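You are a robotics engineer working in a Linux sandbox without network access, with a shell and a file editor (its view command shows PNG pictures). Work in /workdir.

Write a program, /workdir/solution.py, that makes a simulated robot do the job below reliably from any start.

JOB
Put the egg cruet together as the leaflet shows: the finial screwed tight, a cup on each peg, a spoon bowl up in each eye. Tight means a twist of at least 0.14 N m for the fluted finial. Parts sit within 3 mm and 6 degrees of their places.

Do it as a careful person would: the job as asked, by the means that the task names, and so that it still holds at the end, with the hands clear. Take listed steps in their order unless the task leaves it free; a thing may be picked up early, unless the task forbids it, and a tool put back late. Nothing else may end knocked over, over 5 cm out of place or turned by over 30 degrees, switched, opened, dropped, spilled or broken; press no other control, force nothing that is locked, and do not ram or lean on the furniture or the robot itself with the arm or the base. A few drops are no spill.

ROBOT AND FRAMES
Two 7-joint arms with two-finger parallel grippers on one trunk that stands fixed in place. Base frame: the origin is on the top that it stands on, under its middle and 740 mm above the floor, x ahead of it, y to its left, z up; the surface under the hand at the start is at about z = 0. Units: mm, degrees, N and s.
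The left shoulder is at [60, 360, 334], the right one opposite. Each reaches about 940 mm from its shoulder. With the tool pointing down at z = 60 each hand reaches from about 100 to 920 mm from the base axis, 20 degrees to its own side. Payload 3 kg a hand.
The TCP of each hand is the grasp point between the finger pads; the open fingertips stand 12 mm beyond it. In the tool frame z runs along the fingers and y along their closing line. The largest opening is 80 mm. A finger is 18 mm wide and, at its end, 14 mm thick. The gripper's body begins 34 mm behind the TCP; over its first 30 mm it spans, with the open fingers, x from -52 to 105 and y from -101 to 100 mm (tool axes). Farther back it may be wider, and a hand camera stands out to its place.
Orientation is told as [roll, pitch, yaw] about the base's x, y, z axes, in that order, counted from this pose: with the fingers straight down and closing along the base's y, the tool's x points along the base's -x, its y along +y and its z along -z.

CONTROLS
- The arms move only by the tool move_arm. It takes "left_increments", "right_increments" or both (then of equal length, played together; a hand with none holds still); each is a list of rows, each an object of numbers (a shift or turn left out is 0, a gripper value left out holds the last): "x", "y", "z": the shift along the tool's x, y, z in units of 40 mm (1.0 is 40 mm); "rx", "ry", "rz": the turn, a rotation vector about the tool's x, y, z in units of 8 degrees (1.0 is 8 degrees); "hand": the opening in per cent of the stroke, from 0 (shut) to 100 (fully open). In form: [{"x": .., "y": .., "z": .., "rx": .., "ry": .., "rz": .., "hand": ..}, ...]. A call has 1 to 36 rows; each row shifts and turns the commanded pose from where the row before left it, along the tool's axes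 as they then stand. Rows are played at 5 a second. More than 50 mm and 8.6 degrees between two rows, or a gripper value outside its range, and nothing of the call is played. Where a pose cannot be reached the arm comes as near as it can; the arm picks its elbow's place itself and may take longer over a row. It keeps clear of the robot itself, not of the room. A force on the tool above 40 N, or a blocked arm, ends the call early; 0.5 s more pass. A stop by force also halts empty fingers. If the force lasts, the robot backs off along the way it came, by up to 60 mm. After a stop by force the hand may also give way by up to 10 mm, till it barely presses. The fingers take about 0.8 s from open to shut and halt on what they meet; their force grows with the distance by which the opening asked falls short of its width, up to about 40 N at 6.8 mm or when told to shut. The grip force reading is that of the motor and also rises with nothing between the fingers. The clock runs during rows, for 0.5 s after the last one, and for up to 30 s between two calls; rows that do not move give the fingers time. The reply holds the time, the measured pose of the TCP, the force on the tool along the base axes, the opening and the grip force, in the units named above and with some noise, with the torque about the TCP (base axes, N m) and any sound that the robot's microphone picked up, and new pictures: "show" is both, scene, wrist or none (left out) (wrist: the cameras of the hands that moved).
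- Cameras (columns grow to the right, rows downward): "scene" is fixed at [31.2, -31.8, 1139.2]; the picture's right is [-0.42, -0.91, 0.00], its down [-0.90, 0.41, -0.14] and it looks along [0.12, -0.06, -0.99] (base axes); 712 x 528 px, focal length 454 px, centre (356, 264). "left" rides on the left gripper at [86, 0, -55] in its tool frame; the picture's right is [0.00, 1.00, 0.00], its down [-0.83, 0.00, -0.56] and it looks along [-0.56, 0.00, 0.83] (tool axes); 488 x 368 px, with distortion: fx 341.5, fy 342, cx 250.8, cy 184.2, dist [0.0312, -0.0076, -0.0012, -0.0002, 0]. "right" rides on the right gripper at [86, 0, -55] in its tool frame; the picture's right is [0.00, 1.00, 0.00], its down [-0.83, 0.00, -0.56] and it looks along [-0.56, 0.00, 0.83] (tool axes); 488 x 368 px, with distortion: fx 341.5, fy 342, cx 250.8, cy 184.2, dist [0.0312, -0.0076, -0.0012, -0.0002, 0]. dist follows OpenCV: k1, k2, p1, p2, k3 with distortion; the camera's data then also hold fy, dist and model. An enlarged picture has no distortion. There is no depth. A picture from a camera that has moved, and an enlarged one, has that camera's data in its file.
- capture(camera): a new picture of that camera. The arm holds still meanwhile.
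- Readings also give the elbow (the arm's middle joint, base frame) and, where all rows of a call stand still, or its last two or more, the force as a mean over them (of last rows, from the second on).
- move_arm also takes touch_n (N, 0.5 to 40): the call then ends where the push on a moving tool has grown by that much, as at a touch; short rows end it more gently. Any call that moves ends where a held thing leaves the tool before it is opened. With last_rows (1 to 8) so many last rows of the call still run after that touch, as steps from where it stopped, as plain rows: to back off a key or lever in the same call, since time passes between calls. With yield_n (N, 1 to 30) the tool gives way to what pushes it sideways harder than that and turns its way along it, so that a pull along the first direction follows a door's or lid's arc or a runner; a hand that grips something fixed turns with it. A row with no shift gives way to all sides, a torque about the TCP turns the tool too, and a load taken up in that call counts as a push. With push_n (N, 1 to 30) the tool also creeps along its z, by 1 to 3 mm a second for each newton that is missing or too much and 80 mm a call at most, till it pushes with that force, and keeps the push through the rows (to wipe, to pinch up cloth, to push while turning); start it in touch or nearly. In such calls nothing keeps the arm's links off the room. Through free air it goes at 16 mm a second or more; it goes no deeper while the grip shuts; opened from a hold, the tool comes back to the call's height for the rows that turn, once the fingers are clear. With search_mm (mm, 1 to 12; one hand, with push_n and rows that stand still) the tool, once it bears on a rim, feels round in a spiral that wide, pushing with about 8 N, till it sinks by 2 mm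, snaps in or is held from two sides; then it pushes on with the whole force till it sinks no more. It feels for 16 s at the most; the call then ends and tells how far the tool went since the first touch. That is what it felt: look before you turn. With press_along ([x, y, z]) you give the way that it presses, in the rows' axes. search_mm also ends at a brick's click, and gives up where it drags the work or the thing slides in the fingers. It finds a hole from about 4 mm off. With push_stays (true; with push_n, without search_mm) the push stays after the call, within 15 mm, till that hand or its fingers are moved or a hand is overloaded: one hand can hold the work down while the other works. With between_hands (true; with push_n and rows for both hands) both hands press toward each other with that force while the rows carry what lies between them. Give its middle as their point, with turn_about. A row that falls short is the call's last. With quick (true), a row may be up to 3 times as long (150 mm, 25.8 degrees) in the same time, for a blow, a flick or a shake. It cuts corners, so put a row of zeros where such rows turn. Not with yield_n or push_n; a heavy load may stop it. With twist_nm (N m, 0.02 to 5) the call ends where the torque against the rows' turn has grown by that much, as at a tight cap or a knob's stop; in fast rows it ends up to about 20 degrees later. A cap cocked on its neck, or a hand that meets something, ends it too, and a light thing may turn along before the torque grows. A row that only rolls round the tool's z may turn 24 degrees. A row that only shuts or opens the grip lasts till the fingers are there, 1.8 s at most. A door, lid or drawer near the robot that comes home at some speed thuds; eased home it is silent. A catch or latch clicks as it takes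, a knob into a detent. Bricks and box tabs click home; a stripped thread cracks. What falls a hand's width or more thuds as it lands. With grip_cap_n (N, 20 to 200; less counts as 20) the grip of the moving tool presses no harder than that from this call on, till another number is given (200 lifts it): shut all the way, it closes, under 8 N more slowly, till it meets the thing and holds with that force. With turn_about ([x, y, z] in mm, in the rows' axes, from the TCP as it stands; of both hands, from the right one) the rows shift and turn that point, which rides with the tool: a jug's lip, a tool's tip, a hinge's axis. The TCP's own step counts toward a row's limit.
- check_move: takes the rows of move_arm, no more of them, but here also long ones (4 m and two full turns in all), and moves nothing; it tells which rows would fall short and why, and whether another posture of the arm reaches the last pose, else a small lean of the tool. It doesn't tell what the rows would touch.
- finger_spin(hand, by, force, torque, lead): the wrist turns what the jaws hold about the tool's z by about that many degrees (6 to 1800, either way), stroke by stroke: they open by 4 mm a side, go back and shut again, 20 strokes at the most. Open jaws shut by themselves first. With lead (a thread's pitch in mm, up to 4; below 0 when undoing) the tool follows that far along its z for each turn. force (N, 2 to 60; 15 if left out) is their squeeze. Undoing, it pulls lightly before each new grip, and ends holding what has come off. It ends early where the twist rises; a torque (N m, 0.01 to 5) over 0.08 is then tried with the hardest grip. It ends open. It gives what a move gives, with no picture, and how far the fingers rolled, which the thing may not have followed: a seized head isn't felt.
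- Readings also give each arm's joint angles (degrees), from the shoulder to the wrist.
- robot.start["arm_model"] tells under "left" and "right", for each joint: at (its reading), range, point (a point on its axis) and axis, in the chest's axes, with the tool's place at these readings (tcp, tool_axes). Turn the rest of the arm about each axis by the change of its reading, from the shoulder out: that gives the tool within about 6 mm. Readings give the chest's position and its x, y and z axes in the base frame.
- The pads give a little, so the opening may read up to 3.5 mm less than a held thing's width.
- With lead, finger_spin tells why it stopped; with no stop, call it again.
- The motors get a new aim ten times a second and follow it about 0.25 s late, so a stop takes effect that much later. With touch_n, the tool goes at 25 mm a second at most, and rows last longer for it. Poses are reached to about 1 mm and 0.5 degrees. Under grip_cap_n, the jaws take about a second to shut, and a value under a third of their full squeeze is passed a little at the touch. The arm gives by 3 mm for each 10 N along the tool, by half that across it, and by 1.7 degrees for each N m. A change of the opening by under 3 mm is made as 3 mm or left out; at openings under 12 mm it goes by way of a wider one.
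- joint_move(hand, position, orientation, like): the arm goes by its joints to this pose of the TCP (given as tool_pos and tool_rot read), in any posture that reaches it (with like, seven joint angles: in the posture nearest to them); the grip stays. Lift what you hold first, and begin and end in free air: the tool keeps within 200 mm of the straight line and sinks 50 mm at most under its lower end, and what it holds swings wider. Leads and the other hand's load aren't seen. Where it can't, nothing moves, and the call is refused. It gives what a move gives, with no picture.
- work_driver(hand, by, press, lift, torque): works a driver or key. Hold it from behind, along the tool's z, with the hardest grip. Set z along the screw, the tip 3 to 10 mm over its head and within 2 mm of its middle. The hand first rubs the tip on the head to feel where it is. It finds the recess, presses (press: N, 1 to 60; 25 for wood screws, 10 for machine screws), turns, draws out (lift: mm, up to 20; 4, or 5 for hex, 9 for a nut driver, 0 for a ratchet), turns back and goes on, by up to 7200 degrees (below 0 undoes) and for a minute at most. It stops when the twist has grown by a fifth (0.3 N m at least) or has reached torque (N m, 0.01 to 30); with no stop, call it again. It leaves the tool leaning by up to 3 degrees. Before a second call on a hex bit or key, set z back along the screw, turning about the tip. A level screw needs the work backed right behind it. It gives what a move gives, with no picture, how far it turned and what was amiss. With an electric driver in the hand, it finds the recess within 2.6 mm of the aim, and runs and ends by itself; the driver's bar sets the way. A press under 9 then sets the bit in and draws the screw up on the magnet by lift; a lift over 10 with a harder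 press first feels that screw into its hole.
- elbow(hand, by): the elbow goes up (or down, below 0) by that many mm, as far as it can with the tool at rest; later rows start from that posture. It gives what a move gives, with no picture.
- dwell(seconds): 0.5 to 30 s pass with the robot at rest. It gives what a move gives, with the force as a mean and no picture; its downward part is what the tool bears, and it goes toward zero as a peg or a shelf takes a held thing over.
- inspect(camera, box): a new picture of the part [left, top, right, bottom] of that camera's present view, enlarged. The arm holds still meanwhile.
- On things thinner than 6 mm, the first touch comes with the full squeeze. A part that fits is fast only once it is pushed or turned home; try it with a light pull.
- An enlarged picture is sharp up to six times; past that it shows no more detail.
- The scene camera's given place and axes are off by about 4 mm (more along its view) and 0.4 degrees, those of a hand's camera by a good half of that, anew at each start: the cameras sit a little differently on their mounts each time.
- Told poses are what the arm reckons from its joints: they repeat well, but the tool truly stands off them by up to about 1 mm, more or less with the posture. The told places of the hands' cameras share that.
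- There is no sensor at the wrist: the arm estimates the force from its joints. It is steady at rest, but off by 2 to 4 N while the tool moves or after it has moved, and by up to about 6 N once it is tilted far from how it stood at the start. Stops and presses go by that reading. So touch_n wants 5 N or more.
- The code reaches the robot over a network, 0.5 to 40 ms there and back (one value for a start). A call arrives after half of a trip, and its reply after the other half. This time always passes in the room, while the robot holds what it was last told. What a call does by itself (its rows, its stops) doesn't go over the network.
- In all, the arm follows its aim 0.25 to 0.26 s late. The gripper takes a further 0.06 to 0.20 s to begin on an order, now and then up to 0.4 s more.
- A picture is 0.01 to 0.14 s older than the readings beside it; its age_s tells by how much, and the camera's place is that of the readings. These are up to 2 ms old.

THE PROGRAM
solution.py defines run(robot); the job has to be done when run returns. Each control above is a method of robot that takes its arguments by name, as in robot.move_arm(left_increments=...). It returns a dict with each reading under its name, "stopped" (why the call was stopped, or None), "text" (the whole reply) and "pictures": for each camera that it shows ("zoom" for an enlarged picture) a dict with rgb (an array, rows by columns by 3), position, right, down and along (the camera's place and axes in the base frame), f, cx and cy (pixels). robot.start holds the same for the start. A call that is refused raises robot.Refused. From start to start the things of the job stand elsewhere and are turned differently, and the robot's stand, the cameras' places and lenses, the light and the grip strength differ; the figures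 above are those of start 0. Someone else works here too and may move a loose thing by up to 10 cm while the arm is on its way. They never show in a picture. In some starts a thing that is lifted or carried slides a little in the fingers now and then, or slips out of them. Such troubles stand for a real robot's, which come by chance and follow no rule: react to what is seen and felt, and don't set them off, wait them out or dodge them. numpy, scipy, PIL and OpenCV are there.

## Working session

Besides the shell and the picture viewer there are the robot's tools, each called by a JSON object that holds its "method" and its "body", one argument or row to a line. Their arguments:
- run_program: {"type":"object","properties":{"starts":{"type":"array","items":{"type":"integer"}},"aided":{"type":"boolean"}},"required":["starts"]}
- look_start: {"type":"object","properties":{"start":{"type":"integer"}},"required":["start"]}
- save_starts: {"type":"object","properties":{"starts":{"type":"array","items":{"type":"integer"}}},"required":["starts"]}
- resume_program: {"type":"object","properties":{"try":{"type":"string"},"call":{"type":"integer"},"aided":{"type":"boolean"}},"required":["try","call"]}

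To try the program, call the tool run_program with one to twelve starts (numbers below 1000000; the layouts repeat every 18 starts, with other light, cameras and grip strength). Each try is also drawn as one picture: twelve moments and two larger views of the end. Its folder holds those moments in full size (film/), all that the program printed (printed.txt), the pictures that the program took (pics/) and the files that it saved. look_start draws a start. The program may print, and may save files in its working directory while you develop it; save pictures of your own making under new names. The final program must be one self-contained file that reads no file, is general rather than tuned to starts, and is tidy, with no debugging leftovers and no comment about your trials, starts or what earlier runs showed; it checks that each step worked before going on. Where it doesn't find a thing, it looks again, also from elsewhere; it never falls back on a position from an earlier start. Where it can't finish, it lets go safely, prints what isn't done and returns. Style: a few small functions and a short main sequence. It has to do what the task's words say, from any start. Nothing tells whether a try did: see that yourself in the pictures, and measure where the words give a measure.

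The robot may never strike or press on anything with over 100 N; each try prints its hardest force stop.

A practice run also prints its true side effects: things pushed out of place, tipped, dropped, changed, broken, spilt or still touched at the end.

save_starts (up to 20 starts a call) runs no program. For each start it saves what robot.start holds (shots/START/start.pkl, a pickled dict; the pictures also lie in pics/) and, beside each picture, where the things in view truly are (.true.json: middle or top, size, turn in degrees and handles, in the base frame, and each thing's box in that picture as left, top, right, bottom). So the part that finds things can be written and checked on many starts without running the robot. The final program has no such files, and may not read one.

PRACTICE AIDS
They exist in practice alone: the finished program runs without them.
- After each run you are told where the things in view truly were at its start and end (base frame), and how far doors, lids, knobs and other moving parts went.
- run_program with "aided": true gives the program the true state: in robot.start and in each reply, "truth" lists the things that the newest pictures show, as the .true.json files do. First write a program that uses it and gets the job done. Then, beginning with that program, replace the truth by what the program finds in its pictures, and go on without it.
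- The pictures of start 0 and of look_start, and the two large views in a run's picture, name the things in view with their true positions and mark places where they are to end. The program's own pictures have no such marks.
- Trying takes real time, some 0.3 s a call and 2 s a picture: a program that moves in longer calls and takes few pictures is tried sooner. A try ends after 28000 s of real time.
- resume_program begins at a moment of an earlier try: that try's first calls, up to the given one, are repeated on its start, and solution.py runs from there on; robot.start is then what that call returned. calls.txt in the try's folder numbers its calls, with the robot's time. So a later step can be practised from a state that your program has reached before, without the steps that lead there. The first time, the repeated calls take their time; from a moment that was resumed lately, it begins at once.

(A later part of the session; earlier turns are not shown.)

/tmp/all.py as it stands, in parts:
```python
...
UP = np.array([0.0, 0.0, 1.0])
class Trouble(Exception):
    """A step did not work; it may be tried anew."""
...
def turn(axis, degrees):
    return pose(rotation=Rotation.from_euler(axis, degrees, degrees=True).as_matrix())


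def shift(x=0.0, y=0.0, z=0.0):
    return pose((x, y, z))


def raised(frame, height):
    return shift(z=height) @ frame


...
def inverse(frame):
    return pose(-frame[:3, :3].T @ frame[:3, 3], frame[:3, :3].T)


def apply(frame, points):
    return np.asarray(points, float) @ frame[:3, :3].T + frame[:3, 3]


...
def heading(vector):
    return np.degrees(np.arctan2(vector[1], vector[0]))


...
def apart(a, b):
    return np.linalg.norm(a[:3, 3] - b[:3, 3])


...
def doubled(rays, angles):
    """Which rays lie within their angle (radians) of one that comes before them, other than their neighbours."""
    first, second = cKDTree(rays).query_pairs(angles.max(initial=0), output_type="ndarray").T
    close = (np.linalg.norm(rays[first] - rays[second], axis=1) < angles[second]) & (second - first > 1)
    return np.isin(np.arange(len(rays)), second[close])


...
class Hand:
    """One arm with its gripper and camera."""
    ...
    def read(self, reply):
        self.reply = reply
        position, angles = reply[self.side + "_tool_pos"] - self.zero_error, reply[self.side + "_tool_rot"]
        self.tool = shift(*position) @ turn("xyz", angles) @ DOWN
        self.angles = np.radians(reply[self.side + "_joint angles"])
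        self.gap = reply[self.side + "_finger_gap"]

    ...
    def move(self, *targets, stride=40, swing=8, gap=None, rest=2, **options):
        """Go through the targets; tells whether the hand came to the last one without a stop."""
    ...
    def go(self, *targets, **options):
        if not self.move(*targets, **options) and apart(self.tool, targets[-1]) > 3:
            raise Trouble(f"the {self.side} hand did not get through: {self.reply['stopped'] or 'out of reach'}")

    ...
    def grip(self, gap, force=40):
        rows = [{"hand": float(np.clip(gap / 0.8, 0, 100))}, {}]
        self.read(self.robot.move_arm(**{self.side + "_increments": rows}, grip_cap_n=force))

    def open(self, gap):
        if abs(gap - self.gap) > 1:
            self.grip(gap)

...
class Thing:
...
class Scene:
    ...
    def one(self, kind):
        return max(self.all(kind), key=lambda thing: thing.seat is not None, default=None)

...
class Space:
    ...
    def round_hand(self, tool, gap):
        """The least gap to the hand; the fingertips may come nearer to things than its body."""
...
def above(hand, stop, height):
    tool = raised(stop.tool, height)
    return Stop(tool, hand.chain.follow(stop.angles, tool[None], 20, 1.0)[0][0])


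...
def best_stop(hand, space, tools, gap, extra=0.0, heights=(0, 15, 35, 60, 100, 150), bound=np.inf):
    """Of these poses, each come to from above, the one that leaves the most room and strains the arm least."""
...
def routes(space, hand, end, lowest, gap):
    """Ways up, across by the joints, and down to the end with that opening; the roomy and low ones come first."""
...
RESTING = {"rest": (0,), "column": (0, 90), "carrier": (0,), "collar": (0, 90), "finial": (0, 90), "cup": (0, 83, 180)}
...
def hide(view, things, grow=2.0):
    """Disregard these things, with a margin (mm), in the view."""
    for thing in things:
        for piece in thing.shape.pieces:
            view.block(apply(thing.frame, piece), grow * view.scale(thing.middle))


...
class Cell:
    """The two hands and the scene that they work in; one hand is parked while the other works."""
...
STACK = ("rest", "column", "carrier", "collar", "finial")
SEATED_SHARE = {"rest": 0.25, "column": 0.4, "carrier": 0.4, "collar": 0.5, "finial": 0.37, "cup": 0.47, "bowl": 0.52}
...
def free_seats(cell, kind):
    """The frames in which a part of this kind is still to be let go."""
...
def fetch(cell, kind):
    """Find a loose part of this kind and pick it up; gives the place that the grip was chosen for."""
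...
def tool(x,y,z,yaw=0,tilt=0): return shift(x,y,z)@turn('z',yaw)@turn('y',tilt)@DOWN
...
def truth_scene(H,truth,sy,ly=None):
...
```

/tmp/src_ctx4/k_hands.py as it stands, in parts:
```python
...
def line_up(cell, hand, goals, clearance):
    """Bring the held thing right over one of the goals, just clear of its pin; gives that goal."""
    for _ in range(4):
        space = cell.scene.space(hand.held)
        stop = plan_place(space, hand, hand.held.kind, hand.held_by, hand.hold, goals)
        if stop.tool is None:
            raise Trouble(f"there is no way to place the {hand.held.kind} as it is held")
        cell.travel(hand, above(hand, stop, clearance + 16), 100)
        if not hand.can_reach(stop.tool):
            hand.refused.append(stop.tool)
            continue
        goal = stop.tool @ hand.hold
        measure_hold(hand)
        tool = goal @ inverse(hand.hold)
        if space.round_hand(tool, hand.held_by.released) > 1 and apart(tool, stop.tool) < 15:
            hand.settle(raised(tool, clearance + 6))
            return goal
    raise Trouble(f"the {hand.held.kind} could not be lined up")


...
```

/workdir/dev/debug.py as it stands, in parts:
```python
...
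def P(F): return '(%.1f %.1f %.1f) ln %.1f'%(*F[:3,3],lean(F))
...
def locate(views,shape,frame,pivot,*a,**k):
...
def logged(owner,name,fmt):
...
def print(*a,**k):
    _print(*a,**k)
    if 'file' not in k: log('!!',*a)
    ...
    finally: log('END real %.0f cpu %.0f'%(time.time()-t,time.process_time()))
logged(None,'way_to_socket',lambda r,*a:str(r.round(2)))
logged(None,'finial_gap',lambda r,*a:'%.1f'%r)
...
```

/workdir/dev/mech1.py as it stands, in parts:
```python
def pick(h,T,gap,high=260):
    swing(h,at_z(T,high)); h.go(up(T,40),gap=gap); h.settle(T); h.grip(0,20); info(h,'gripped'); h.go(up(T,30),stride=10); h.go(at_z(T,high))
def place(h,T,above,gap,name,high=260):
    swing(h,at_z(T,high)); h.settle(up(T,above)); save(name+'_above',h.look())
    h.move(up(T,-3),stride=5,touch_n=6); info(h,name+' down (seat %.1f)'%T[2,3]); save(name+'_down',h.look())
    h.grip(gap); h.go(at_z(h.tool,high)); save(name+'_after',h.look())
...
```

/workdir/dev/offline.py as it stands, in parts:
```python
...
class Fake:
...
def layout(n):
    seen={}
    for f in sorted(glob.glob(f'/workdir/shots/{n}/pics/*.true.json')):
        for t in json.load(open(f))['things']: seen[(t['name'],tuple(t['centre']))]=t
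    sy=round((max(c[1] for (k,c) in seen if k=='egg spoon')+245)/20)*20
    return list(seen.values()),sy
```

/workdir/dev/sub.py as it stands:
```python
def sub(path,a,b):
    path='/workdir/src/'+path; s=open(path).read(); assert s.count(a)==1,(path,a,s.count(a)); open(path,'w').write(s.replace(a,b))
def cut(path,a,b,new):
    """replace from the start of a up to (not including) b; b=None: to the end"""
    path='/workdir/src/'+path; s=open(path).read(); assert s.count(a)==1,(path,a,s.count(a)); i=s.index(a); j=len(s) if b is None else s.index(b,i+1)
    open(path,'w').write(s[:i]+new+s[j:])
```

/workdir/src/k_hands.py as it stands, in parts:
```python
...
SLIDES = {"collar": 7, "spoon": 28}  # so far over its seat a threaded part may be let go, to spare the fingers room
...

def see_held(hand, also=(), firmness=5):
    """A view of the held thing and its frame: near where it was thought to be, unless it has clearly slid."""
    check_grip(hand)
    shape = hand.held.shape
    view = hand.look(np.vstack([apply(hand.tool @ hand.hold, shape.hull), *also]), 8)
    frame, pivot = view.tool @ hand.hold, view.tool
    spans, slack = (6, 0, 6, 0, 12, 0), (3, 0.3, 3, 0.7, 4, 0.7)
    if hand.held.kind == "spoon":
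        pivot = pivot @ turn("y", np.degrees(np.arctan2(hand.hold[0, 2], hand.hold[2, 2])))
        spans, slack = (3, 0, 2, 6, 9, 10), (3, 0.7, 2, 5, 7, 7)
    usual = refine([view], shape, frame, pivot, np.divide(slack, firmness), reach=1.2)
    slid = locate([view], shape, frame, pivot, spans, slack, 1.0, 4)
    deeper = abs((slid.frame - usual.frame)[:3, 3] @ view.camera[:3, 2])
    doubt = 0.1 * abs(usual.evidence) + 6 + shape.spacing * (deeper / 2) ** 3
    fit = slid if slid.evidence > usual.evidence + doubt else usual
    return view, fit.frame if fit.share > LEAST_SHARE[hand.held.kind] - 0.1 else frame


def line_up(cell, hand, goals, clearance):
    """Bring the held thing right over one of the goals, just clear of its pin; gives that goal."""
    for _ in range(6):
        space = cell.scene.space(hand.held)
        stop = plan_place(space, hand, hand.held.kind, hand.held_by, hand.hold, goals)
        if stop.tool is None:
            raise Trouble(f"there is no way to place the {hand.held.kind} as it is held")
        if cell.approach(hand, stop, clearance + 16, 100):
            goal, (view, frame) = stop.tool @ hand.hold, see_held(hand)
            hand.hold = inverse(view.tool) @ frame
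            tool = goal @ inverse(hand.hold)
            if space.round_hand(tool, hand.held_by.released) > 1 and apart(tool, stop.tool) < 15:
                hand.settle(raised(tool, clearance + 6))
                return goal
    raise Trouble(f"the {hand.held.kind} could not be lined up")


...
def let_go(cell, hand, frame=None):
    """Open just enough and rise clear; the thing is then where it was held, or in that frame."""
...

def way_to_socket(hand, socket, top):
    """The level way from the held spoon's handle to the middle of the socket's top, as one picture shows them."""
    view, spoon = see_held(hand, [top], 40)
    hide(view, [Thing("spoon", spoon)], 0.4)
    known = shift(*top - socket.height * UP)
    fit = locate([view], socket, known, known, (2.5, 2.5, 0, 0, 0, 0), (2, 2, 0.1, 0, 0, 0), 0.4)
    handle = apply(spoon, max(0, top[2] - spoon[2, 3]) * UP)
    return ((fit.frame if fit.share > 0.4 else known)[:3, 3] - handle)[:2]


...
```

View /workdir/v/m.png

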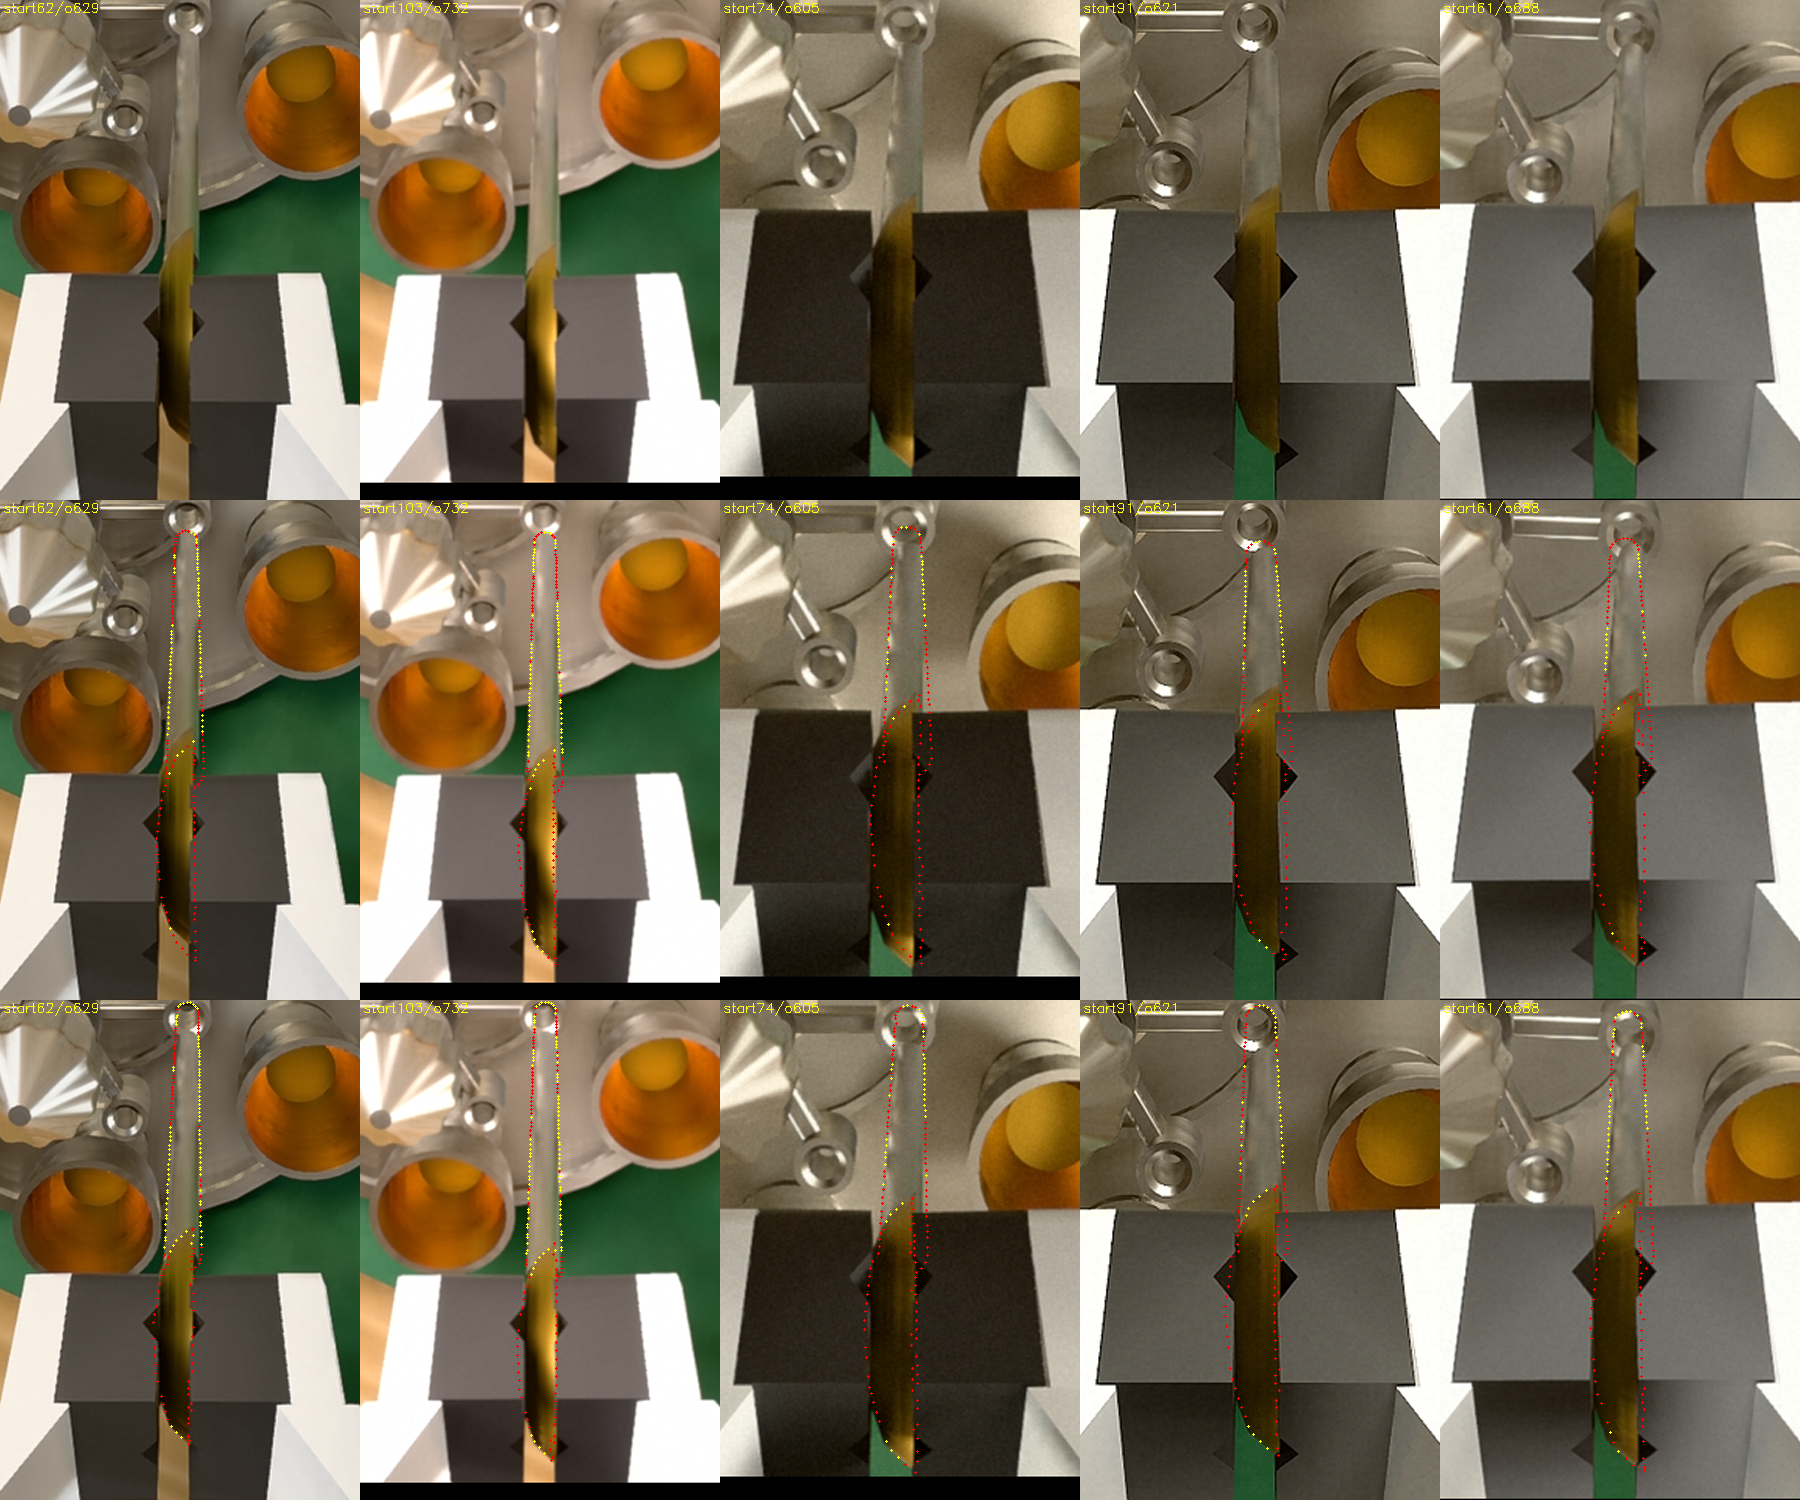

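```bash
cd /workdir && cat > /tmp/e4.py <<'E'
exec(open('/workdir/dev/sub.py').read())
sub('k_hands.py','def see_held(hand, also=(), firmness=5):','def see_held(hand, also=(), caution=1.0):')
sub('k_hands.py','np.divide(slack, firmness)','np.divide(slack, 5 * caution)')
sub('k_hands.py','doubt = 0.1 * abs(usual.evidence) + 6 + shape.spacing','doubt = caution * (0.1 * abs(usual.evidence) + 6) + shape.spacing')
sub('k_hands.py','def line_up(','''def measure_hold(hand, caution=1.0):
    view, frame = see_held(hand, caution=caution)
    hand.hold = inverse(view.tool) @ frame


def gauge_spoon(cell, hand, seat):
    """Measure how the spoon sits in the fingers where its handle shows best: over the bare board, near the seat."""
    eye, board = (inverse(hand.hold) @ hand.mount)[:3, 3], cell.scene.one("board").frame
    places = np.array(list(product((0, 60, -60, 110), (-168, 168), range(-120, 121, 30))))
    tools = [shift(*apply(board, (x, y, 0))) @ turn("z", heading(seat[:, 0]) + yaw) @ shift(*eye * 110 / eye[2])
             @ inverse(hand.hold) for x, y, yaw in places]
    detours = np.abs(places[:, 2]) / 60 + [apart(tool, hand.tool) / 200 for tool in tools]
    for _ in range(3):
        stop = best_stop(hand, cell.scene.space(hand.held), tools, hand.gap, detours, (0,))
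        if stop.tool is not None and cell.approach(hand, stop, 0, 100):
            return measure_hold(hand, 0.2)
    measure_hold(hand)


def line_up(''')
sub('k_hands.py','''            goal, (view, frame) = stop.tool @ hand.hold, see_held(hand)
            hand.hold = inverse(view.tool) @ frame
''','''            goal = stop.tool @ hand.hold
            if hand.held.kind != "spoon":
                measure_hold(hand)
''')
cut('k_hands.py','def way_to_socket',None,'''def ways_to_socket(hand, socket, top):
    """The level ways to the socket's middle from the held spoon's handle: as that was gauged, and as it is seen now."""
    view, seen = see_held(hand, [top])
    gauged, known = view.tool @ hand.hold, shift(*top - socket.height * UP)
    hide(view, [Thing("spoon", gauged)], 0.4)
    fit = locate([view], socket, known, known, (2.5, 2.5, 0, 0, 0, 0), (2, 2, 0.1, 0, 0, 0), 0.4)
    middle = (fit.frame if fit.share > 0.4 else known)[:3, 3]
    return [(middle - apply(spoon, max(0, top[2] - spoon[2, 3]) * UP))[:2] for spoon in (gauged, seen)]


def enter_socket(hand, socket, top, wary):
    """Aim the handle at the socket and put its end in; tells whether it is seen to be in. Else it is lifted out."""
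    for limit in (0.5, 0.7, 0.9, 1.2):
        way, seen_way = ways_to_socket(hand, socket, top)
        if wary and np.linalg.norm(way - seen_way) > 2.5:
            return False
        if np.linalg.norm(way) < limit:
            break
        better = shift(*0.9 * way) @ hand.aim
        hand.go(raised(better, 8), better, stride=4, rest=3)
    start = hand.aim
    if hand.move(raised(start, top[2] - 13 - (hand.tool @ hand.hold)[2, 3]), stride=3, touch_n=8):
        if np.linalg.norm(ways_to_socket(hand, socket, top)[1]) < 4:
            return True
    hand.go(raised(start, 10), stride=10)
    return False


def seat_spoon(cell, hand, seats, socket, height):
    """Stand the held spoon in one of the seats, through the socket that ends at that height; gives that seat."""
    space, drop = cell.scene.space(hand.held), min(SLIDES["spoon"], height - seats[0][2, 3] - 25)
    for attempt in range(5):
        gauge_spoon(cell, hand, seats[0])
        goal = line_up(cell, hand, [raised(seat, drop) for seat in seats], height - seats[0][2, 3] - drop)
        if enter_socket(hand, socket, np.r_[goal[:2, 3], height], wary=attempt == 0):
            seat, tip = raised(goal, -drop), (hand.aim @ hand.hold)[2, 3]
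            tools = [raised(hand.aim, seat[2, 3] + left - tip) for left in np.linspace(min(4, drop), drop, 7)]
            free = [tool for tool in tools if space.round_hand(tool, hand.held_by.released) > 5]
            hand.move((free + tools[-1:])[0], stride=5, touch_n=8)
            let_go(cell, hand, seat)
            return seat
    raise Trouble("the spoon does not go in")
''')
s=open('/workdir/dev/debug.py').read()
s=s.replace("logged(None,'way_to_socket',lambda r,*a:str(r.round(2)))","logged(None,'ways_to_socket',lambda r,*a:'%s seen %s'%(r[0].round(2),r[1].round(2)))\nlogged(None,'gauge_spoon',lambda r,c,h,s:desc(h.tool)+' '+P(h.tool@h.hold))")
open('/workdir/dev/debug.py','w').write(s)
E
python3 /tmp/e4.py && ./build.sh dev/debug.py
cat > /tmp/t62.py <<'E'
exec(open('/workdir/dev/data.py').read())
def desc(T): return '(%d %d %d) yaw %d tilt %d'%(*T[:3,3],heading(np.cross(T[:3,1],UP)),np.degrees(np.arcsin(T[2,0])))
def approach(cell,hand,stop,height,lowest=240,gap=80):
    end=above(hand,stop,height)
    w=next(routes(cell.scene.space(hand.held),hand,end,lowest,hand.gap if hand.held else gap),None)
    if hand.held: print('     to',desc(end.tool),'cost %.1f'%stop.cost,'none' if w is None else 'top %d n %d'%(max(t[2,3] for t in w[0]),len(w[0])))
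    hand.tool,hand.angles=end.tool,end.angles; return True
Cell.approach=approach
def take(cell,plan):
    h=plan.hand; cell.active=h; print('  take',plan.thing.middle.round(),h.side,'%.1f'%plan.cost,'w',plan.grip.width,desc(plan.pick.tool),'->',desc(plan.place.tool))
    h.held,h.hold,h.held_by,h.gap=plan.thing,plan.hold,plan.grip,plan.grip.width; s=above(h,plan.pick,47); h.tool,h.angles=s.tool,s.angles
measure_hold=lambda *a:None
Hand.settle=lambda *a:None
Cell.search=Cell.survey=Cell.look_over=lambda *a:None
for n in eval(sys.argv[1]):
    cell=Cell(Fake(n)); truth,sy=layout(n); sc=cell.scene=truth_scene(None,truth,sy); t0=time.time()
    sc.things=[t for t in sc.things if t.kind not in RESTING]
    for k in STACK+('cup',)*6:
        t=Thing(k,np.eye(4)); sc.things.append(t); t.frame=t.seat=free_seats(cell,k)[0]
    print(n,sy)
    for _ in range(6):
        planned=fetch(cell,'spoon'); h=cell.active; seat=min(free_seats(cell,'spoon'),key=lambda s:apart(s,planned))
        gauge_spoon(cell,h,seat); line_up(cell,h,[raised(seat,28)],38)
        h.held.frame=h.held.seat=seat; h.held=None; h.gap=80; h.tool=raised(h.tool,60)
    print('  %.0fs'%(time.time()-t0),flush=True)
E
OMP_NUM_THREADS=1 python3 /tmp/t62.py "(1,5,15)"
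```

```text
1 -120
  take [ 314. -465.   64.] right 2.8 w 19.4 (315 -465 109) yaw 0 tilt 38 -> (369 -95 173) yaw -120 tilt 38
     to (465 -271 219) yaw -90 tilt 38 cost 2.1 top 219 n 13
     to (369 -95 227) yaw -120 tilt 38 cost 2.3 top 279 n 18
  take [ 314. -415.   64.] right 2.9 w 19.4 (316 -415 109) yaw 0 tilt 45 -> (382 -120 173) yaw 180 tilt 45
     to (415 -296 219) yaw 89 tilt 45 cost 2.6 top 219 n 12
     to (382 -120 227) yaw 180 tilt 45 cost 2.7 top 282 n 16
  take [ 314. -365.   64.] right 1.3 w 19.4 (316 -365 109) yaw 0 tilt 45 -> (341 -95 173) yaw -60 tilt 45
     to (410 -280 219) yaw -60 tilt 45 cost 0.8 top 219 n 8
     to (341 -95 227) yaw -60 tilt 45 cost 1.2 top 310 n 13
  take [ 254. -365.   64.] right 2.1 w 19.4 (256 -365 108) yaw 0 tilt 52 -> (368 -143 173) yaw 120 tilt 52
     to (415 -289 218) yaw 90 tilt 52 cost 1.6 top 218 n 13
     to (368 -143 227) yaw 120 tilt 52 cost 1.0 top 280 n 7
  take [ 254. -415.   64.] right 1.8 w 19.4 (256 -415 108) yaw 0 tilt 52 -> (327 -120 173) yaw 0 tilt 52
     to (293 -288 218) yaw 0 tilt 52 cost 0.8 top 218 n 10
     to (327 -120 227) yaw 0 tilt 52 cost 0.8 top 281 n 12
  take [ 254. -465.   64.] right 1.5 w 19.4 (256 -465 109) yaw 0 tilt 45 -> (341 -144 173) yaw 59 tilt 44
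     to (350 -295 219) yaw 59 tilt 45 cost 1.1 top 219 n 13
     to (341 -144 227) yaw 59 tilt 44 cost 0.3 top 281 n 11
  20s
5 -20
  take [ 314. -265.   64.] left 0.5 w 19.4 (315 -265 109) yaw 0 tilt 38 -> (369 4 173) yaw -120 tilt 38
     to (423 -174 219) yaw -120 tilt 38 cost 0.9 top 219 n 13
     to (369 4 227) yaw -120 tilt 38 cost 0.2 top 290 n 16
  take [ 314. -315.   64.] left 0.9 w 19.4 (315 -315 109) yaw 0 tilt 29 -> (383 -20 174) yaw 180 tilt 29
     to (319 -188 219) yaw 180 tilt 29 cost 0.9 top 219 n 28
     to (383 -20 228) yaw 180 tilt 29 cost 0.4 top 284 n 13
  take [ 314. -365.   64.] right 0.9 w 19.4 (316 -365 109) yaw 0 tilt 45 -> (341 4 173) yaw -60 tilt 45
     to (410 -180 219) yaw -60 tilt 45 cost 1.3 top 219 n 10
     to (341 4 227) yaw -60 tilt 45 cost 0.8 top 310 n 10
  take [ 254. -265.   64.] right 1.7 w 19.4 (256 -265 109) yaw 0 tilt 45 -> (368 -44 173) yaw 120 tilt 45
     to (355 -196 219) yaw 90 tilt 45 cost 1.3 top 219 n 14
     to (368 -44 227) yaw 120 tilt 45 cost 0.5 top 281 n 10
  take [ 254. -315.   64.] left 0.5 w 19.4 (256 -315 109) yaw 0 tilt 45 -> (327 -19 173) yaw 0 tilt 45
     to (286 -188 219) yaw 0 tilt 45 cost 0.8 top 219 n 12
     to (327 -19 227) yaw 0 tilt 45 cost 0.4 top 281 n 12
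  take [ 254. -365.   64.] right 1.9 w 19.4 (256 -365 108) yaw 0 tilt 52 -> (341 -43 173) yaw 59 tilt 51
     to (294 -189 218) yaw 59 tilt 52 cost 1.0 top 218 n 14
     to (341 -43 227) yaw 59 tilt 51 cost 0.7 top 285 n 13
  11s
15 80
  take [ 314. -165.   64.] left 0.5 w 19.4 (315 -165 109) yaw 0 tilt 38 -> (369 104 173) yaw -120 tilt 38
     to (303 -74 219) yaw -120 tilt 38 cost 0.6 top 219 n 16
     to (369 104 227) yaw -120 tilt 38 cost 0.3 top 315 n 14
  take [ 314. -215.   64.] left 0.8 w 19.4 (313 -215 109) yaw 180 tilt 14 -> (385 80 174) yaw 0 tilt 14
     to (313 -87 219) yaw 0 tilt 14 cost 0.7 top 219 n 17
     to (385 80 228) yaw 0 tilt 14 cost 0.0 top 281 n 11
  take [ 314. -265.   64.] left 0.4 w 19.4 (315 -265 109) yaw 0 tilt 38 -> (340 104 173) yaw -60 tilt 38
     to (286 -74 219) yaw -60 tilt 38 cost 1.0 top 219 n 15
     to (340 104 227) yaw -60 tilt 38 cost 0.1 top 313 n 13
  take [ 254. -165.   64.] left 0.7 w 19.4 (253 -165 109) yaw 180 tilt 14 -> (370 53 174) yaw -60 tilt 14
     to (274 -52 219) yaw -59 tilt 14 cost 0.7 top 219 n 12
     to (370 53 228) yaw -60 tilt 14 cost 0.0 top 280 n 8
  take [ 254. -215.   64.] left 0.4 w 19.4 (255 -215 109) yaw 0 tilt 38 -> (326 80 173) yaw 0 tilt 38
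     to (278 -88 219) yaw 0 tilt 38 cost 0.8 top 219 n 10
     to (326 80 227) yaw 0 tilt 38 cost 0.2 top 281 n 11
  take [ 254. -265.   64.] left 1.0 w 19.4 (255 -265 109) yaw 0 tilt 38 -> (340 55 173) yaw 59 tilt 37
     to (286 -101 219) yaw 59 tilt 38 cost 1.3 top 224 n 21
     to (340 55 227) yaw 59 tilt 37 cost 0.7 top 281 n 12
  11s
```

{"method": "run_program", "body": {
  "starts": [109,99,110,113,105,120]
}}

```text
start 109: the program ran to its end; ended at 1493 s after 779 calls; force stops 0; side effects: none; picture: runs/038_start109/film.png
truly, at the start (base frame, mm): spoon rest middle [450.0, 40.0, 24.0], turned -90.0 degrees; cream column middle [320.0, 46.0, 29.0], turned -151.0 degrees; spoon carrier middle [446.0, -324.0, 17.0], turned -71.0 degrees; black collar middle [89.0, 146.0, 7.0], turned -158.0 degrees; egg spoon middle [254.0, -365.0, 65.0], turned -90.0 degrees; egg spoon middle [254.0, -415.0, 65.0], turned -90.0 degrees; plated egg cup middle [366.0, 123.0, 36.0], turned 175.0 degrees; egg spoon middle [254.0, -465.0, 65.0], turned -90.0 degrees; plated egg cup middle [331.0, 237.0, 36.0], turned 89.0 degrees; egg spoon middle [314.0, -366.0, 65.0], turned -90.0 degrees; plated egg cup middle [482.0, 263.0, 36.0], turned -47.0 degrees; egg spoon middle [314.0, -415.0, 65.0], turned -90.0 degrees; plated egg cup middle [400.0, 323.0, 18.0], turned -1.0 degrees; egg spoon middle [314.0, -465.0, 65.0], turned -90.0 degrees; fluted finial middle [355.0, -280.0, 29.0], turned -90.0 degrees; cruet leaflet middle [628.0, -97.0, 133.0], turned -88.0 degrees
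truly, at the end (base frame, mm): spoon rest middle [355.0, -120.0, 40.0], turned -60.0 degrees; cream column middle [355.0, -121.0, 75.0], turned -61.0 degrees; spoon carrier middle [355.0, -119.0, 103.0], turned 30.0 degrees; plated egg cup middle [289.0, -158.0, 52.0], turned 109.0 degrees; egg spoon middle [370.0, -145.0, 101.0], turned 30.0 degrees; plated egg cup middle [421.0, -157.0, 52.0], turned -12.0 degrees; egg spoon middle [326.0, -120.0, 101.0], turned -90.0 degrees; plated egg cup middle [355.0, -196.0, 52.0], turned 160.0 degrees; egg spoon middle [341.0, -146.0, 101.0], turned -30.0 degrees; plated egg cup middle [290.0, -81.0, 52.0], turned -151.0 degrees; egg spoon middle [371.0, -93.0, 101.0], turned 150.0 degrees; plated egg cup middle [420.0, -83.0, 52.0], turned -47.0 degrees; egg spoon middle [385.0, -119.0, 101.0], turned 90.0 degrees; plated egg cup middle [355.0, -45.0, 52.0], turned 121.0 degrees; egg spoon middle [340.0, -93.0, 101.0], turned -149.0 degrees; fluted finial middle [355.0, -120.0, 146.0], turned -55.0 degrees

start 99: the program ran to its end; ended at 1450 s after 773 calls; force stops 0; side effects: none; picture: runs/038_start99/film.png
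truly, at the start (base frame, mm): spoon rest middle [471.0, 58.0, 24.0], turned 162.0 degrees; cream column middle [381.0, 39.0, 29.0], turned -19.0 degrees; spoon carrier middle [439.0, -284.0, 17.0], turned -135.0 degrees; black collar middle [236.0, 78.0, 16.0], turned -84.0 degrees; plated egg cup middle [229.0, 276.0, 36.0], turned 178.0 degrees; egg spoon middle [254.0, -365.0, 65.0], turned -90.0 degrees; plated egg cup middle [142.0, 157.0, 27.0], turned -148.0 degrees; egg spoon middle [254.0, -415.0, 65.0], turned -90.0 degrees; plated egg cup middle [331.0, 150.0, 36.0], turned 2.0 degrees; egg spoon middle [254.0, -465.0, 65.0], turned -90.0 degrees; plated egg cup middle [420.0, 322.0, 19.0], turned 25.0 degrees; egg spoon middle [314.0, -366.0, 65.0], turned -90.0 degrees; plated egg cup middle [312.0, 55.0, 36.0], turned -175.0 degrees; egg spoon middle [314.0, -415.0, 65.0], turned -90.0 degrees; plated egg cup middle [354.0, 278.0, 36.0], turned 79.0 degrees; egg spoon middle [314.0, -465.0, 65.0], turned -90.0 degrees
truly, at the end (base frame, mm): spoon rest middle [354.0, -120.0, 40.0], turned 104.0 degrees; cream column middle [355.0, -119.0, 75.0], turned -5.0 degrees; spoon carrier middle [354.0, -120.0, 103.0], turned -89.0 degrees; plated egg cup middle [356.0, -195.0, 52.0], turned 118.0 degrees; egg spoon middle [340.0, -146.0, 101.0], turned -29.0 degrees; plated egg cup middle [289.0, -159.0, 52.0], turned 63.0 degrees; egg spoon middle [370.0, -146.0, 101.0], turned 30.0 degrees; plated egg cup middle [421.0, -157.0, 52.0], turned -58.0 degrees; egg spoon middle [325.0, -121.0, 101.0], turned -90.0 degrees; plated egg cup middle [355.0, -45.0, 52.0], turned -168.0 degrees; egg spoon middle [385.0, -120.0, 101.0], turned 89.0 degrees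; plated egg cup middle [290.0, -81.0, 52.0], turned -116.0 degrees; egg spoon middle [369.0, -94.0, 101.0], turned 149.0 degrees; plated egg cup middle [421.0, -83.0, 52.0], turned 64.0 degrees; egg spoon middle [339.0, -95.0, 101.0], turned -149.0 degrees; fluted finial middle [355.0, -120.0, 146.0], turned 68.0 degrees

start 110: the program ran to its end; ended at 1582 s after 819 calls; force stops 0; side effects: none; picture: runs/038_start110/film.png
truly, at the start (base frame, mm): spoon rest middle [464.0, 38.0, 24.0], turned 93.0 degrees; cream column middle [373.0, 15.0, 29.0], turned -54.0 degrees; spoon carrier middle [482.0, -313.0, 17.0], turned 6.0 degrees; black collar middle [284.0, 141.0, 16.0], turned 59.0 degrees; egg spoon middle [254.0, -365.0, 65.0], turned -90.0 degrees; plated egg cup middle [219.0, 226.0, 36.0], turned -172.0 degrees; egg spoon middle [254.0, -415.0, 65.0], turned -90.0 degrees; plated egg cup middle [332.0, 103.0, 36.0], turned 95.0 degrees; egg spoon middle [254.0, -465.0, 65.0], turned -90.0 degrees; plated egg cup middle [383.0, 249.0, 36.0], turned -91.0 degrees; egg spoon middle [314.0, -366.0, 65.0], turned -90.0 degrees; plated egg cup middle [501.0, 134.0, 36.0], turned -36.0 degrees; egg spoon middle [314.0, -415.0, 65.0], turned -90.0 degrees; plated egg cup middle [322.0, 274.0, 36.0], turned -10.0 degrees; egg spoon middle [314.0, -465.0, 65.0], turned -90.0 degrees; fluted finial middle [494.0, -34.0, 22.0], turned 152.0 degrees
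truly, at the end (base frame, mm): spoon rest middle [355.0, -120.0, 40.0], turned 166.0 degrees; cream column middle [355.0, -120.0, 75.0], turned -22.0 degrees; spoon carrier middle [355.0, -120.0, 103.0], turned 150.0 degrees; plated egg cup middle [290.0, -157.0, 52.0], turned 1.0 degrees; egg spoon middle [369.0, -146.0, 101.0], turned 30.0 degrees; plated egg cup middle [290.0, -82.0, 52.0], turned -53.0 degrees; egg spoon middle [325.0, -121.0, 101.0], turned -91.0 degrees; plated egg cup middle [355.0, -195.0, 52.0], turned 57.0 degrees; egg spoon middle [340.0, -146.0, 101.0], turned -31.0 degrees; plated egg cup middle [420.0, -83.0, 52.0], turned -91.0 degrees; egg spoon middle [370.0, -94.0, 101.0], turned 147.0 degrees; plated egg cup middle [356.0, -44.0, 52.0], turned -98.0 degrees; egg spoon middle [384.0, -120.0, 101.0], turned 86.0 degrees; plated egg cup middle [420.0, -158.0, 52.0], turned -25.0 degrees; egg spoon middle [340.0, -95.0, 101.0], turned -150.0 degrees; fluted finial middle [355.0, -120.0, 146.0], turned -5.0 degrees

start 113: the program ran to its end; ended at 1142 s after 571 calls; force stops 0; side effects: none; picture: runs/038_start113/film.png
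truly, at the start (base frame, mm): spoon rest middle [450.0, 140.0, 24.0], turned -90.0 degrees; cream column middle [488.0, 55.0, 29.0], turned -43.0 degrees; spoon carrier middle [429.0, -236.0, 17.0], turned 88.0 degrees; black collar middle [155.0, 238.0, 7.0], turned -164.0 degrees; plated egg cup middle [284.0, 187.0, 36.0], turned 31.0 degrees; egg spoon middle [254.0, -265.0, 65.0], turned -90.0 degrees; plated egg cup middle [269.0, 360.0, 36.0], turned -165.0 degrees; egg spoon middle [254.0, -315.0, 65.0], turned -90.0 degrees; plated egg cup middle [549.0, 223.0, 18.0], turned -94.0 degrees; egg spoon middle [254.0, -365.0, 65.0], turned -90.0 degrees; plated egg cup middle [334.0, 292.0, 36.0], turned -176.0 degrees; egg spoon middle [314.0, -266.0, 65.0], turned -90.0 degrees; plated egg cup middle [400.0, 280.0, 36.0], turned 34.0 degrees; egg spoon middle [314.0, -315.0, 65.0], turned -90.0 degrees; plated egg cup middle [402.0, 355.0, 36.0], turned -178.0 degrees; egg spoon middle [314.0, -365.0, 65.0], turned -90.0 degrees
truly, at the end (base frame, mm): spoon rest middle [368.0, 31.0, 41.0], turned -13.0 degrees; cream column middle [488.0, 55.0, 29.0], turned -43.0 degrees; spoon carrier middle [429.0, -236.0, 17.0], turned 88.0 degrees; black collar middle [155.0, 238.0, 7.0], turned -164.0 degrees; plated egg cup middle [284.0, 187.0, 36.0], turned 31.0 degrees; egg spoon middle [254.0, -265.0, 65.0], turned -90.0 degrees; plated egg cup middle [269.0, 360.0, 36.0], turned -166.0 degrees; egg spoon middle [254.0, -315.0, 65.0], turned -90.0 degrees; plated egg cup middle [549.0, 223.0, 18.0], turned -94.0 degrees; egg spoon middle [254.0, -365.0, 65.0], turned -90.0 degrees; plated egg cup middle [334.0, 292.0, 36.0], turned -176.0 degrees; egg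 spoon middle [314.0, -266.0, 65.0], turned -90.0 degrees; plated egg cup middle [400.0, 280.0, 36.0], turned 34.0 degrees; egg spoon middle [314.0, -315.0, 65.0], turned -90.0 degrees; plated egg cup middle [402.0, 355.0, 36.0], turned -178.0 degrees; egg spoon middle [314.0, -365.0, 65.0], turned -90.0 degrees
Trying anew: the rest is not in the fingers (opening 9.0 mm)
Trying anew: the rest is not in the fingers (opening 0.0 mm)
Trying anew: no loose rest was found
Trying anew: no loose rest was found
Trying anew: no loose rest was found
Trying anew: no loose rest was found
Trying anew: no loose rest was found
Giving up: no loose rest was found. Not done: rest, column, carrier, collar, finial, tightening, cup, cup, cup, cup, cup, cup, spoon, spoon, spoon, spoon, spoon, spoon.

start 105: the program ran to its end; ended at 1461 s after 764 calls; force stops 0; side effects: none; picture: runs/038_start105/film.png
truly, at the start (base frame, mm): spoon rest middle [450.0, 240.0, 24.0], turned -90.0 degrees; cream column middle [321.0, 215.0, 29.0], turned -36.0 degrees; spoon carrier middle [466.0, -106.0, 17.0], turned -76.0 degrees; black collar middle [115.0, 207.0, 7.0], turned -137.0 degrees; plated egg cup middle [257.0, 523.0, 18.0], turned -4.0 degrees; egg spoon middle [254.0, -165.0, 65.0], turned -90.0 degrees; plated egg cup middle [231.0, 312.0, 36.0], turned 177.0 degrees; egg spoon middle [254.0, -215.0, 65.0], turned -90.0 degrees; plated egg cup middle [318.0, 306.0, 36.0], turned -93.0 degrees; egg spoon middle [254.0, -265.0, 65.0], turned -90.0 degrees; plated egg cup middle [496.0, 525.0, 19.0], turned 90.0 degrees; egg spoon middle [314.0, -166.0, 65.0], turned -90.0 degrees; plated egg cup middle [426.0, 317.0, 36.0], turned -163.0 degrees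; egg spoon middle [314.0, -215.0, 65.0], turned -90.0 degrees; plated egg cup middle [471.0, 408.0, 36.0], turned -177.0 degrees; egg spoon middle [314.0, -265.0, 65.0], turned -90.0 degrees
truly, at the end (base frame, mm): spoon rest middle [355.0, 80.0, 40.0], turned -60.0 degrees; cream column middle [355.0, 81.0, 75.0], turned 84.0 degrees; spoon carrier middle [356.0, 80.0, 103.0], turned 148.0 degrees; black collar middle [355.0, 80.0, 118.0], turned -137.0 degrees; plated egg cup middle [420.0, 42.0, 52.0], turned 45.0 degrees; egg spoon middle [370.0, 53.0, 101.0], turned 31.0 degrees; plated egg cup middle [289.0, 119.0, 52.0], turned -2.0 degrees; egg spoon middle [325.0, 81.0, 101.0], turned -91.0 degrees; plated egg cup middle [355.0, 156.0, 52.0], turned -17.0 degrees; egg spoon middle [339.0, 55.0, 101.0], turned -31.0 degrees; plated egg cup middle [354.0, 5.0, 52.0], turned 135.0 degrees; egg spoon middle [372.0, 105.0, 101.0], turned 149.0 degrees; plated egg cup middle [290.0, 42.0, 52.0], turned 106.0 degrees; egg spoon middle [385.0, 78.0, 101.0], turned 88.0 degrees; plated egg cup middle [421.0, 117.0, 52.0], turned 169.0 degrees; egg spoon middle [342.0, 106.0, 101.0], turned -151.0 degrees

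start 120: the program ran to its end; ended at 1390 s after 749 calls; force stops 0; side effects: none; picture: runs/038_start120/film.png
truly, at the start (base frame, mm): spoon rest middle [450.0, 40.0, 24.0], turned -90.0 degrees; cream column middle [373.0, 87.0, 29.0], turned -164.0 degrees; spoon carrier middle [482.0, -304.0, 17.0], turned 16.0 degrees; black collar middle [195.0, 264.0, 7.0], turned 126.0 degrees; plated egg cup middle [257.0, 73.0, 36.0], turned -150.0 degrees; egg spoon middle [254.0, -365.0, 65.0], turned -90.0 degrees; plated egg cup middle [98.0, 77.0, 27.0], turned -82.0 degrees; egg spoon middle [254.0, -415.0, 65.0], turned -90.0 degrees; plated egg cup middle [324.0, 169.0, 36.0], turned 140.0 degrees; egg spoon middle [254.0, -465.0, 65.0], turned -90.0 degrees; plated egg cup middle [379.0, 248.0, 36.0], turned -128.0 degrees; egg spoon middle [314.0, -366.0, 65.0], turned -90.0 degrees; plated egg cup middle [457.0, 146.0, 36.0], turned -5.0 degrees; egg spoon middle [314.0, -415.0, 65.0], turned -90.0 degrees; plated egg cup middle [552.0, 206.0, 19.0], turned 70.0 degrees; egg spoon middle [314.0, -465.0, 65.0], turned -90.0 degrees
truly, at the end (base frame, mm): spoon rest middle [355.0, -119.0, 40.0], turned -60.0 degrees; cream column middle [355.0, -119.0, 75.0], turned -150.0 degrees; spoon carrier middle [355.0, -120.0, 103.0], turned 151.0 degrees; black collar middle [355.0, -120.0, 118.0], turned 177.0 degrees; plated egg cup middle [290.0, -82.0, 52.0], turned -91.0 degrees; egg spoon middle [370.0, -145.0, 101.0], turned 30.0 degrees; plated egg cup middle [290.0, -158.0, 52.0], turned 82.0 degrees; egg spoon middle [325.0, -120.0, 101.0], turned -90.0 degrees; plated egg cup middle [355.0, -195.0, 52.0], turned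 91.0 degrees; egg spoon middle [341.0, -145.0, 101.0], turned -31.0 degrees; plated egg cup middle [421.0, -157.0, 52.0], turned -141.0 degrees; egg spoon middle [369.0, -94.0, 101.0], turned 149.0 degrees; plated egg cup middle [420.0, -82.0, 52.0], turned -35.0 degrees; egg spoon middle [385.0, -119.0, 101.0], turned 89.0 degrees; plated egg cup middle [355.0, -44.0, 52.0], turned -132.0 degrees; egg spoon middle [339.0, -94.0, 101.0], turned -149.0 degrees
Trying anew: the rest is not in the fingers (opening 2.2 mm)
```

```bash
cd /workdir && grep -v "sees bowl" runs/038_start113/log.txt | sed -n '17,60p' | cut -c1-200; echo; grep -v "sees bowl" runs/038_start120/log.txt | sed -n '17,36p' | cut -c1-200
```

```text
[101 220s] identify [492.  52.] -> ('column', [488.1, 54.7, 29.0], 0) cpu 3
[111 237s] choose_plan rest [450. 141.  24.] left cost 4.0 | (450 138 45) yaw -90 tilt 51 -> (356 -22 61) yaw -59 tilt 51 cpu 2
[113 238s]   sees rest d [-0.3 -0.9  0.1  0.  -0.  -0. ] share 0.85 shown 0.74 ev 172 (449.9 139.8 9.1) ln 0.0
[121 250s]   * move_arm row 4 (left hand): the held thing left the tool;   [450.2, 138.6, 71.2] F [1.1, 1.7, -0.6] gap 9.0
[121 250s] !! Trying anew: the rest is not in the fingers (opening 9.0 mm)
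[124 255s] drop [('rest', [450.0, 140.0, 50.0])] cpu 0
[130 260s] identify [452. 140.] -> ('rest', [452.2, 139.9, 24.1], 0) cpu 2
[140 276s] choose_plan rest [452. 140.  24.] left cost 4.0 | (452 137 45) yaw -90 tilt 52 -> (356 -22 61) yaw -59 tilt 51 cpu 2
[142 277s]   sees rest d [-0.4 -0.1  0.   0.  -0.  -0. ] share 0.85 shown 0.74 ev 176 (451.8 139.8 9.1) ln 0.0
[150 289s] take gap 17.4 cpu 0
[152 294s]   * move_arm row 17 (left hand): the held thing left the tool;   [356.2, -21.8, 220.6] F [1.4, 3.5, -0.7] gap 4.7
[154 295s] !! Trying anew: the rest is not in the fingers (opening 0.0 mm)
[158 299s]   seen_in_seat rest d [ 1.3 -2.2 -0.   0.   0.1  0. ] share 0.04 shown 0.92 ev -122 (356.6 -22.4 25.5) ln 0.1
[162 305s]   seen_in_seat rest d [ 0.2 -0.1 -0.  -0.   0.1  0. ] share 0.05 shown 1.00 ev -139 (355.4 -20.3 25.5) ln 0.1
[166 310s]   seen_in_seat rest d [-2.1  1.3  0.  -0.  -0.  -0. ] share 0.04 shown 1.00 ev -142 (353.2 -18.9 25.5) ln 0.0
[170 318s]   seen_in_seat rest d [ 1.1  0.3 -0.   0.   0.   0. ] share 0.02 shown 1.00 ev -150 (356.4 -19.9 25.5) ln 0.0
[170 318s] drop [('rest', [355.0, -20.0, 40.0])] cpu 0
[293 550s] !! Trying anew: no loose rest was found
[342 663s] !! Trying anew: no loose rest was found
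[400 771s] !! Trying anew: no loose rest was found
[456 894s] !! Trying anew: no loose rest was found
[506 1011s] !! Trying anew: no loose rest was found
[567 1119s] !! Giving up: no loose rest was found. Not done: rest, column, carrier, collar, finial, tightening, cup, cup, cup, cup, cup, cup, spoon, spoon, spoon, spoon, spoon, spoon.
[571 1142s] END real 1563 cpu 569

[85 177s] identify [450. 142.] -> ('cup', [457.4, 145.9, 36.0], 0) cpu 3
[94 199s] choose_plan rest [450.  40.  24.] left cost 3.8 | (450 37 45) yaw -75 tilt 51 -> (356 -121 61) yaw -59 tilt 52 cpu 2
[96 200s]   sees rest d [ 0.9  0.1  0.  -0.  -0.  -0. ] share 0.86 shown 0.78 ev 186 (451.1 40.3 9.1) ln 0.0
[104 212s]   * move_arm row 4 (left hand): the held thing left the tool;   [450.5, 38.8, 70.7] F [-2.4, -1.5, 0.3] gap 2.2
[104 212s] !! Trying anew: the rest is not in the fingers (opening 2.2 mm)
[107 217s] drop [('rest', [451.0, 41.0, 49.0])] cpu 0
[112 222s] identify [450.  39.] -> ('rest', [449.9, 39.6, 24.1], 0) cpu 2
[121 236s] choose_plan rest [450.  40.  24.] left cost 3.8 | (450 37 45) yaw -75 tilt 52 -> (356 -121 61) yaw -59 tilt 52 cpu 2
[123 238s]   sees rest d [-0.4  0.5  0.  -0.  -0.  -0. ] share 0.87 shown 0.77 ev 188 (449.4 40.0 9.1) ln 0.0
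[131 250s] take gap 18.1 cpu 0
[136 256s]   usual d [-0.3  0.1  0.  -0.1 -0.1 -0.1] share 0.46 ev 31
[136 256s]   see_held rest d [-7.   0.1  5.6 -0.3 -1.9 -0.3] share 0.62 shown 0.58 ev 73 (355.7 -119.7 144.3) ln 1.9
[140 267s] lower True dz -0.8 cpu 0
[144 272s]   seen_in_seat rest d [-0.1  1.  -0.5  0.  -0.1  0. ] share 0.50 shown 0.76 ev 52 (356.3 -118.9 25.0) ln 0.1
[154 288s] choose_plan column [375.  86.  29.] left cost 0.8 | (375 83 32) yaw -75 tilt 51 -> (356 -121 79) yaw -59 tilt 52 cpu 1
[156 289s]   sees column d [-1.   1.5 -0.  -0.  -0.   0. ] share 0.85 shown 1.00 ev 88 (374.0 87.1 9.0) ln 0.0
[164 302s] take gap 20.9 cpu 0
[169 309s]   usual d [-0.6  0.1 -0.1 -0.   0.3  0. ] share 0.61 ev 27
[169 309s]   see_held column d [-2.1  0.4  0.8 -0.  -0.8  0.1] share 0.75 shown 0.69 ev 43 (357.2 -119.9 150.8) ln 0.6
[173 318s] lower True dz 0.5 cpu 0
```

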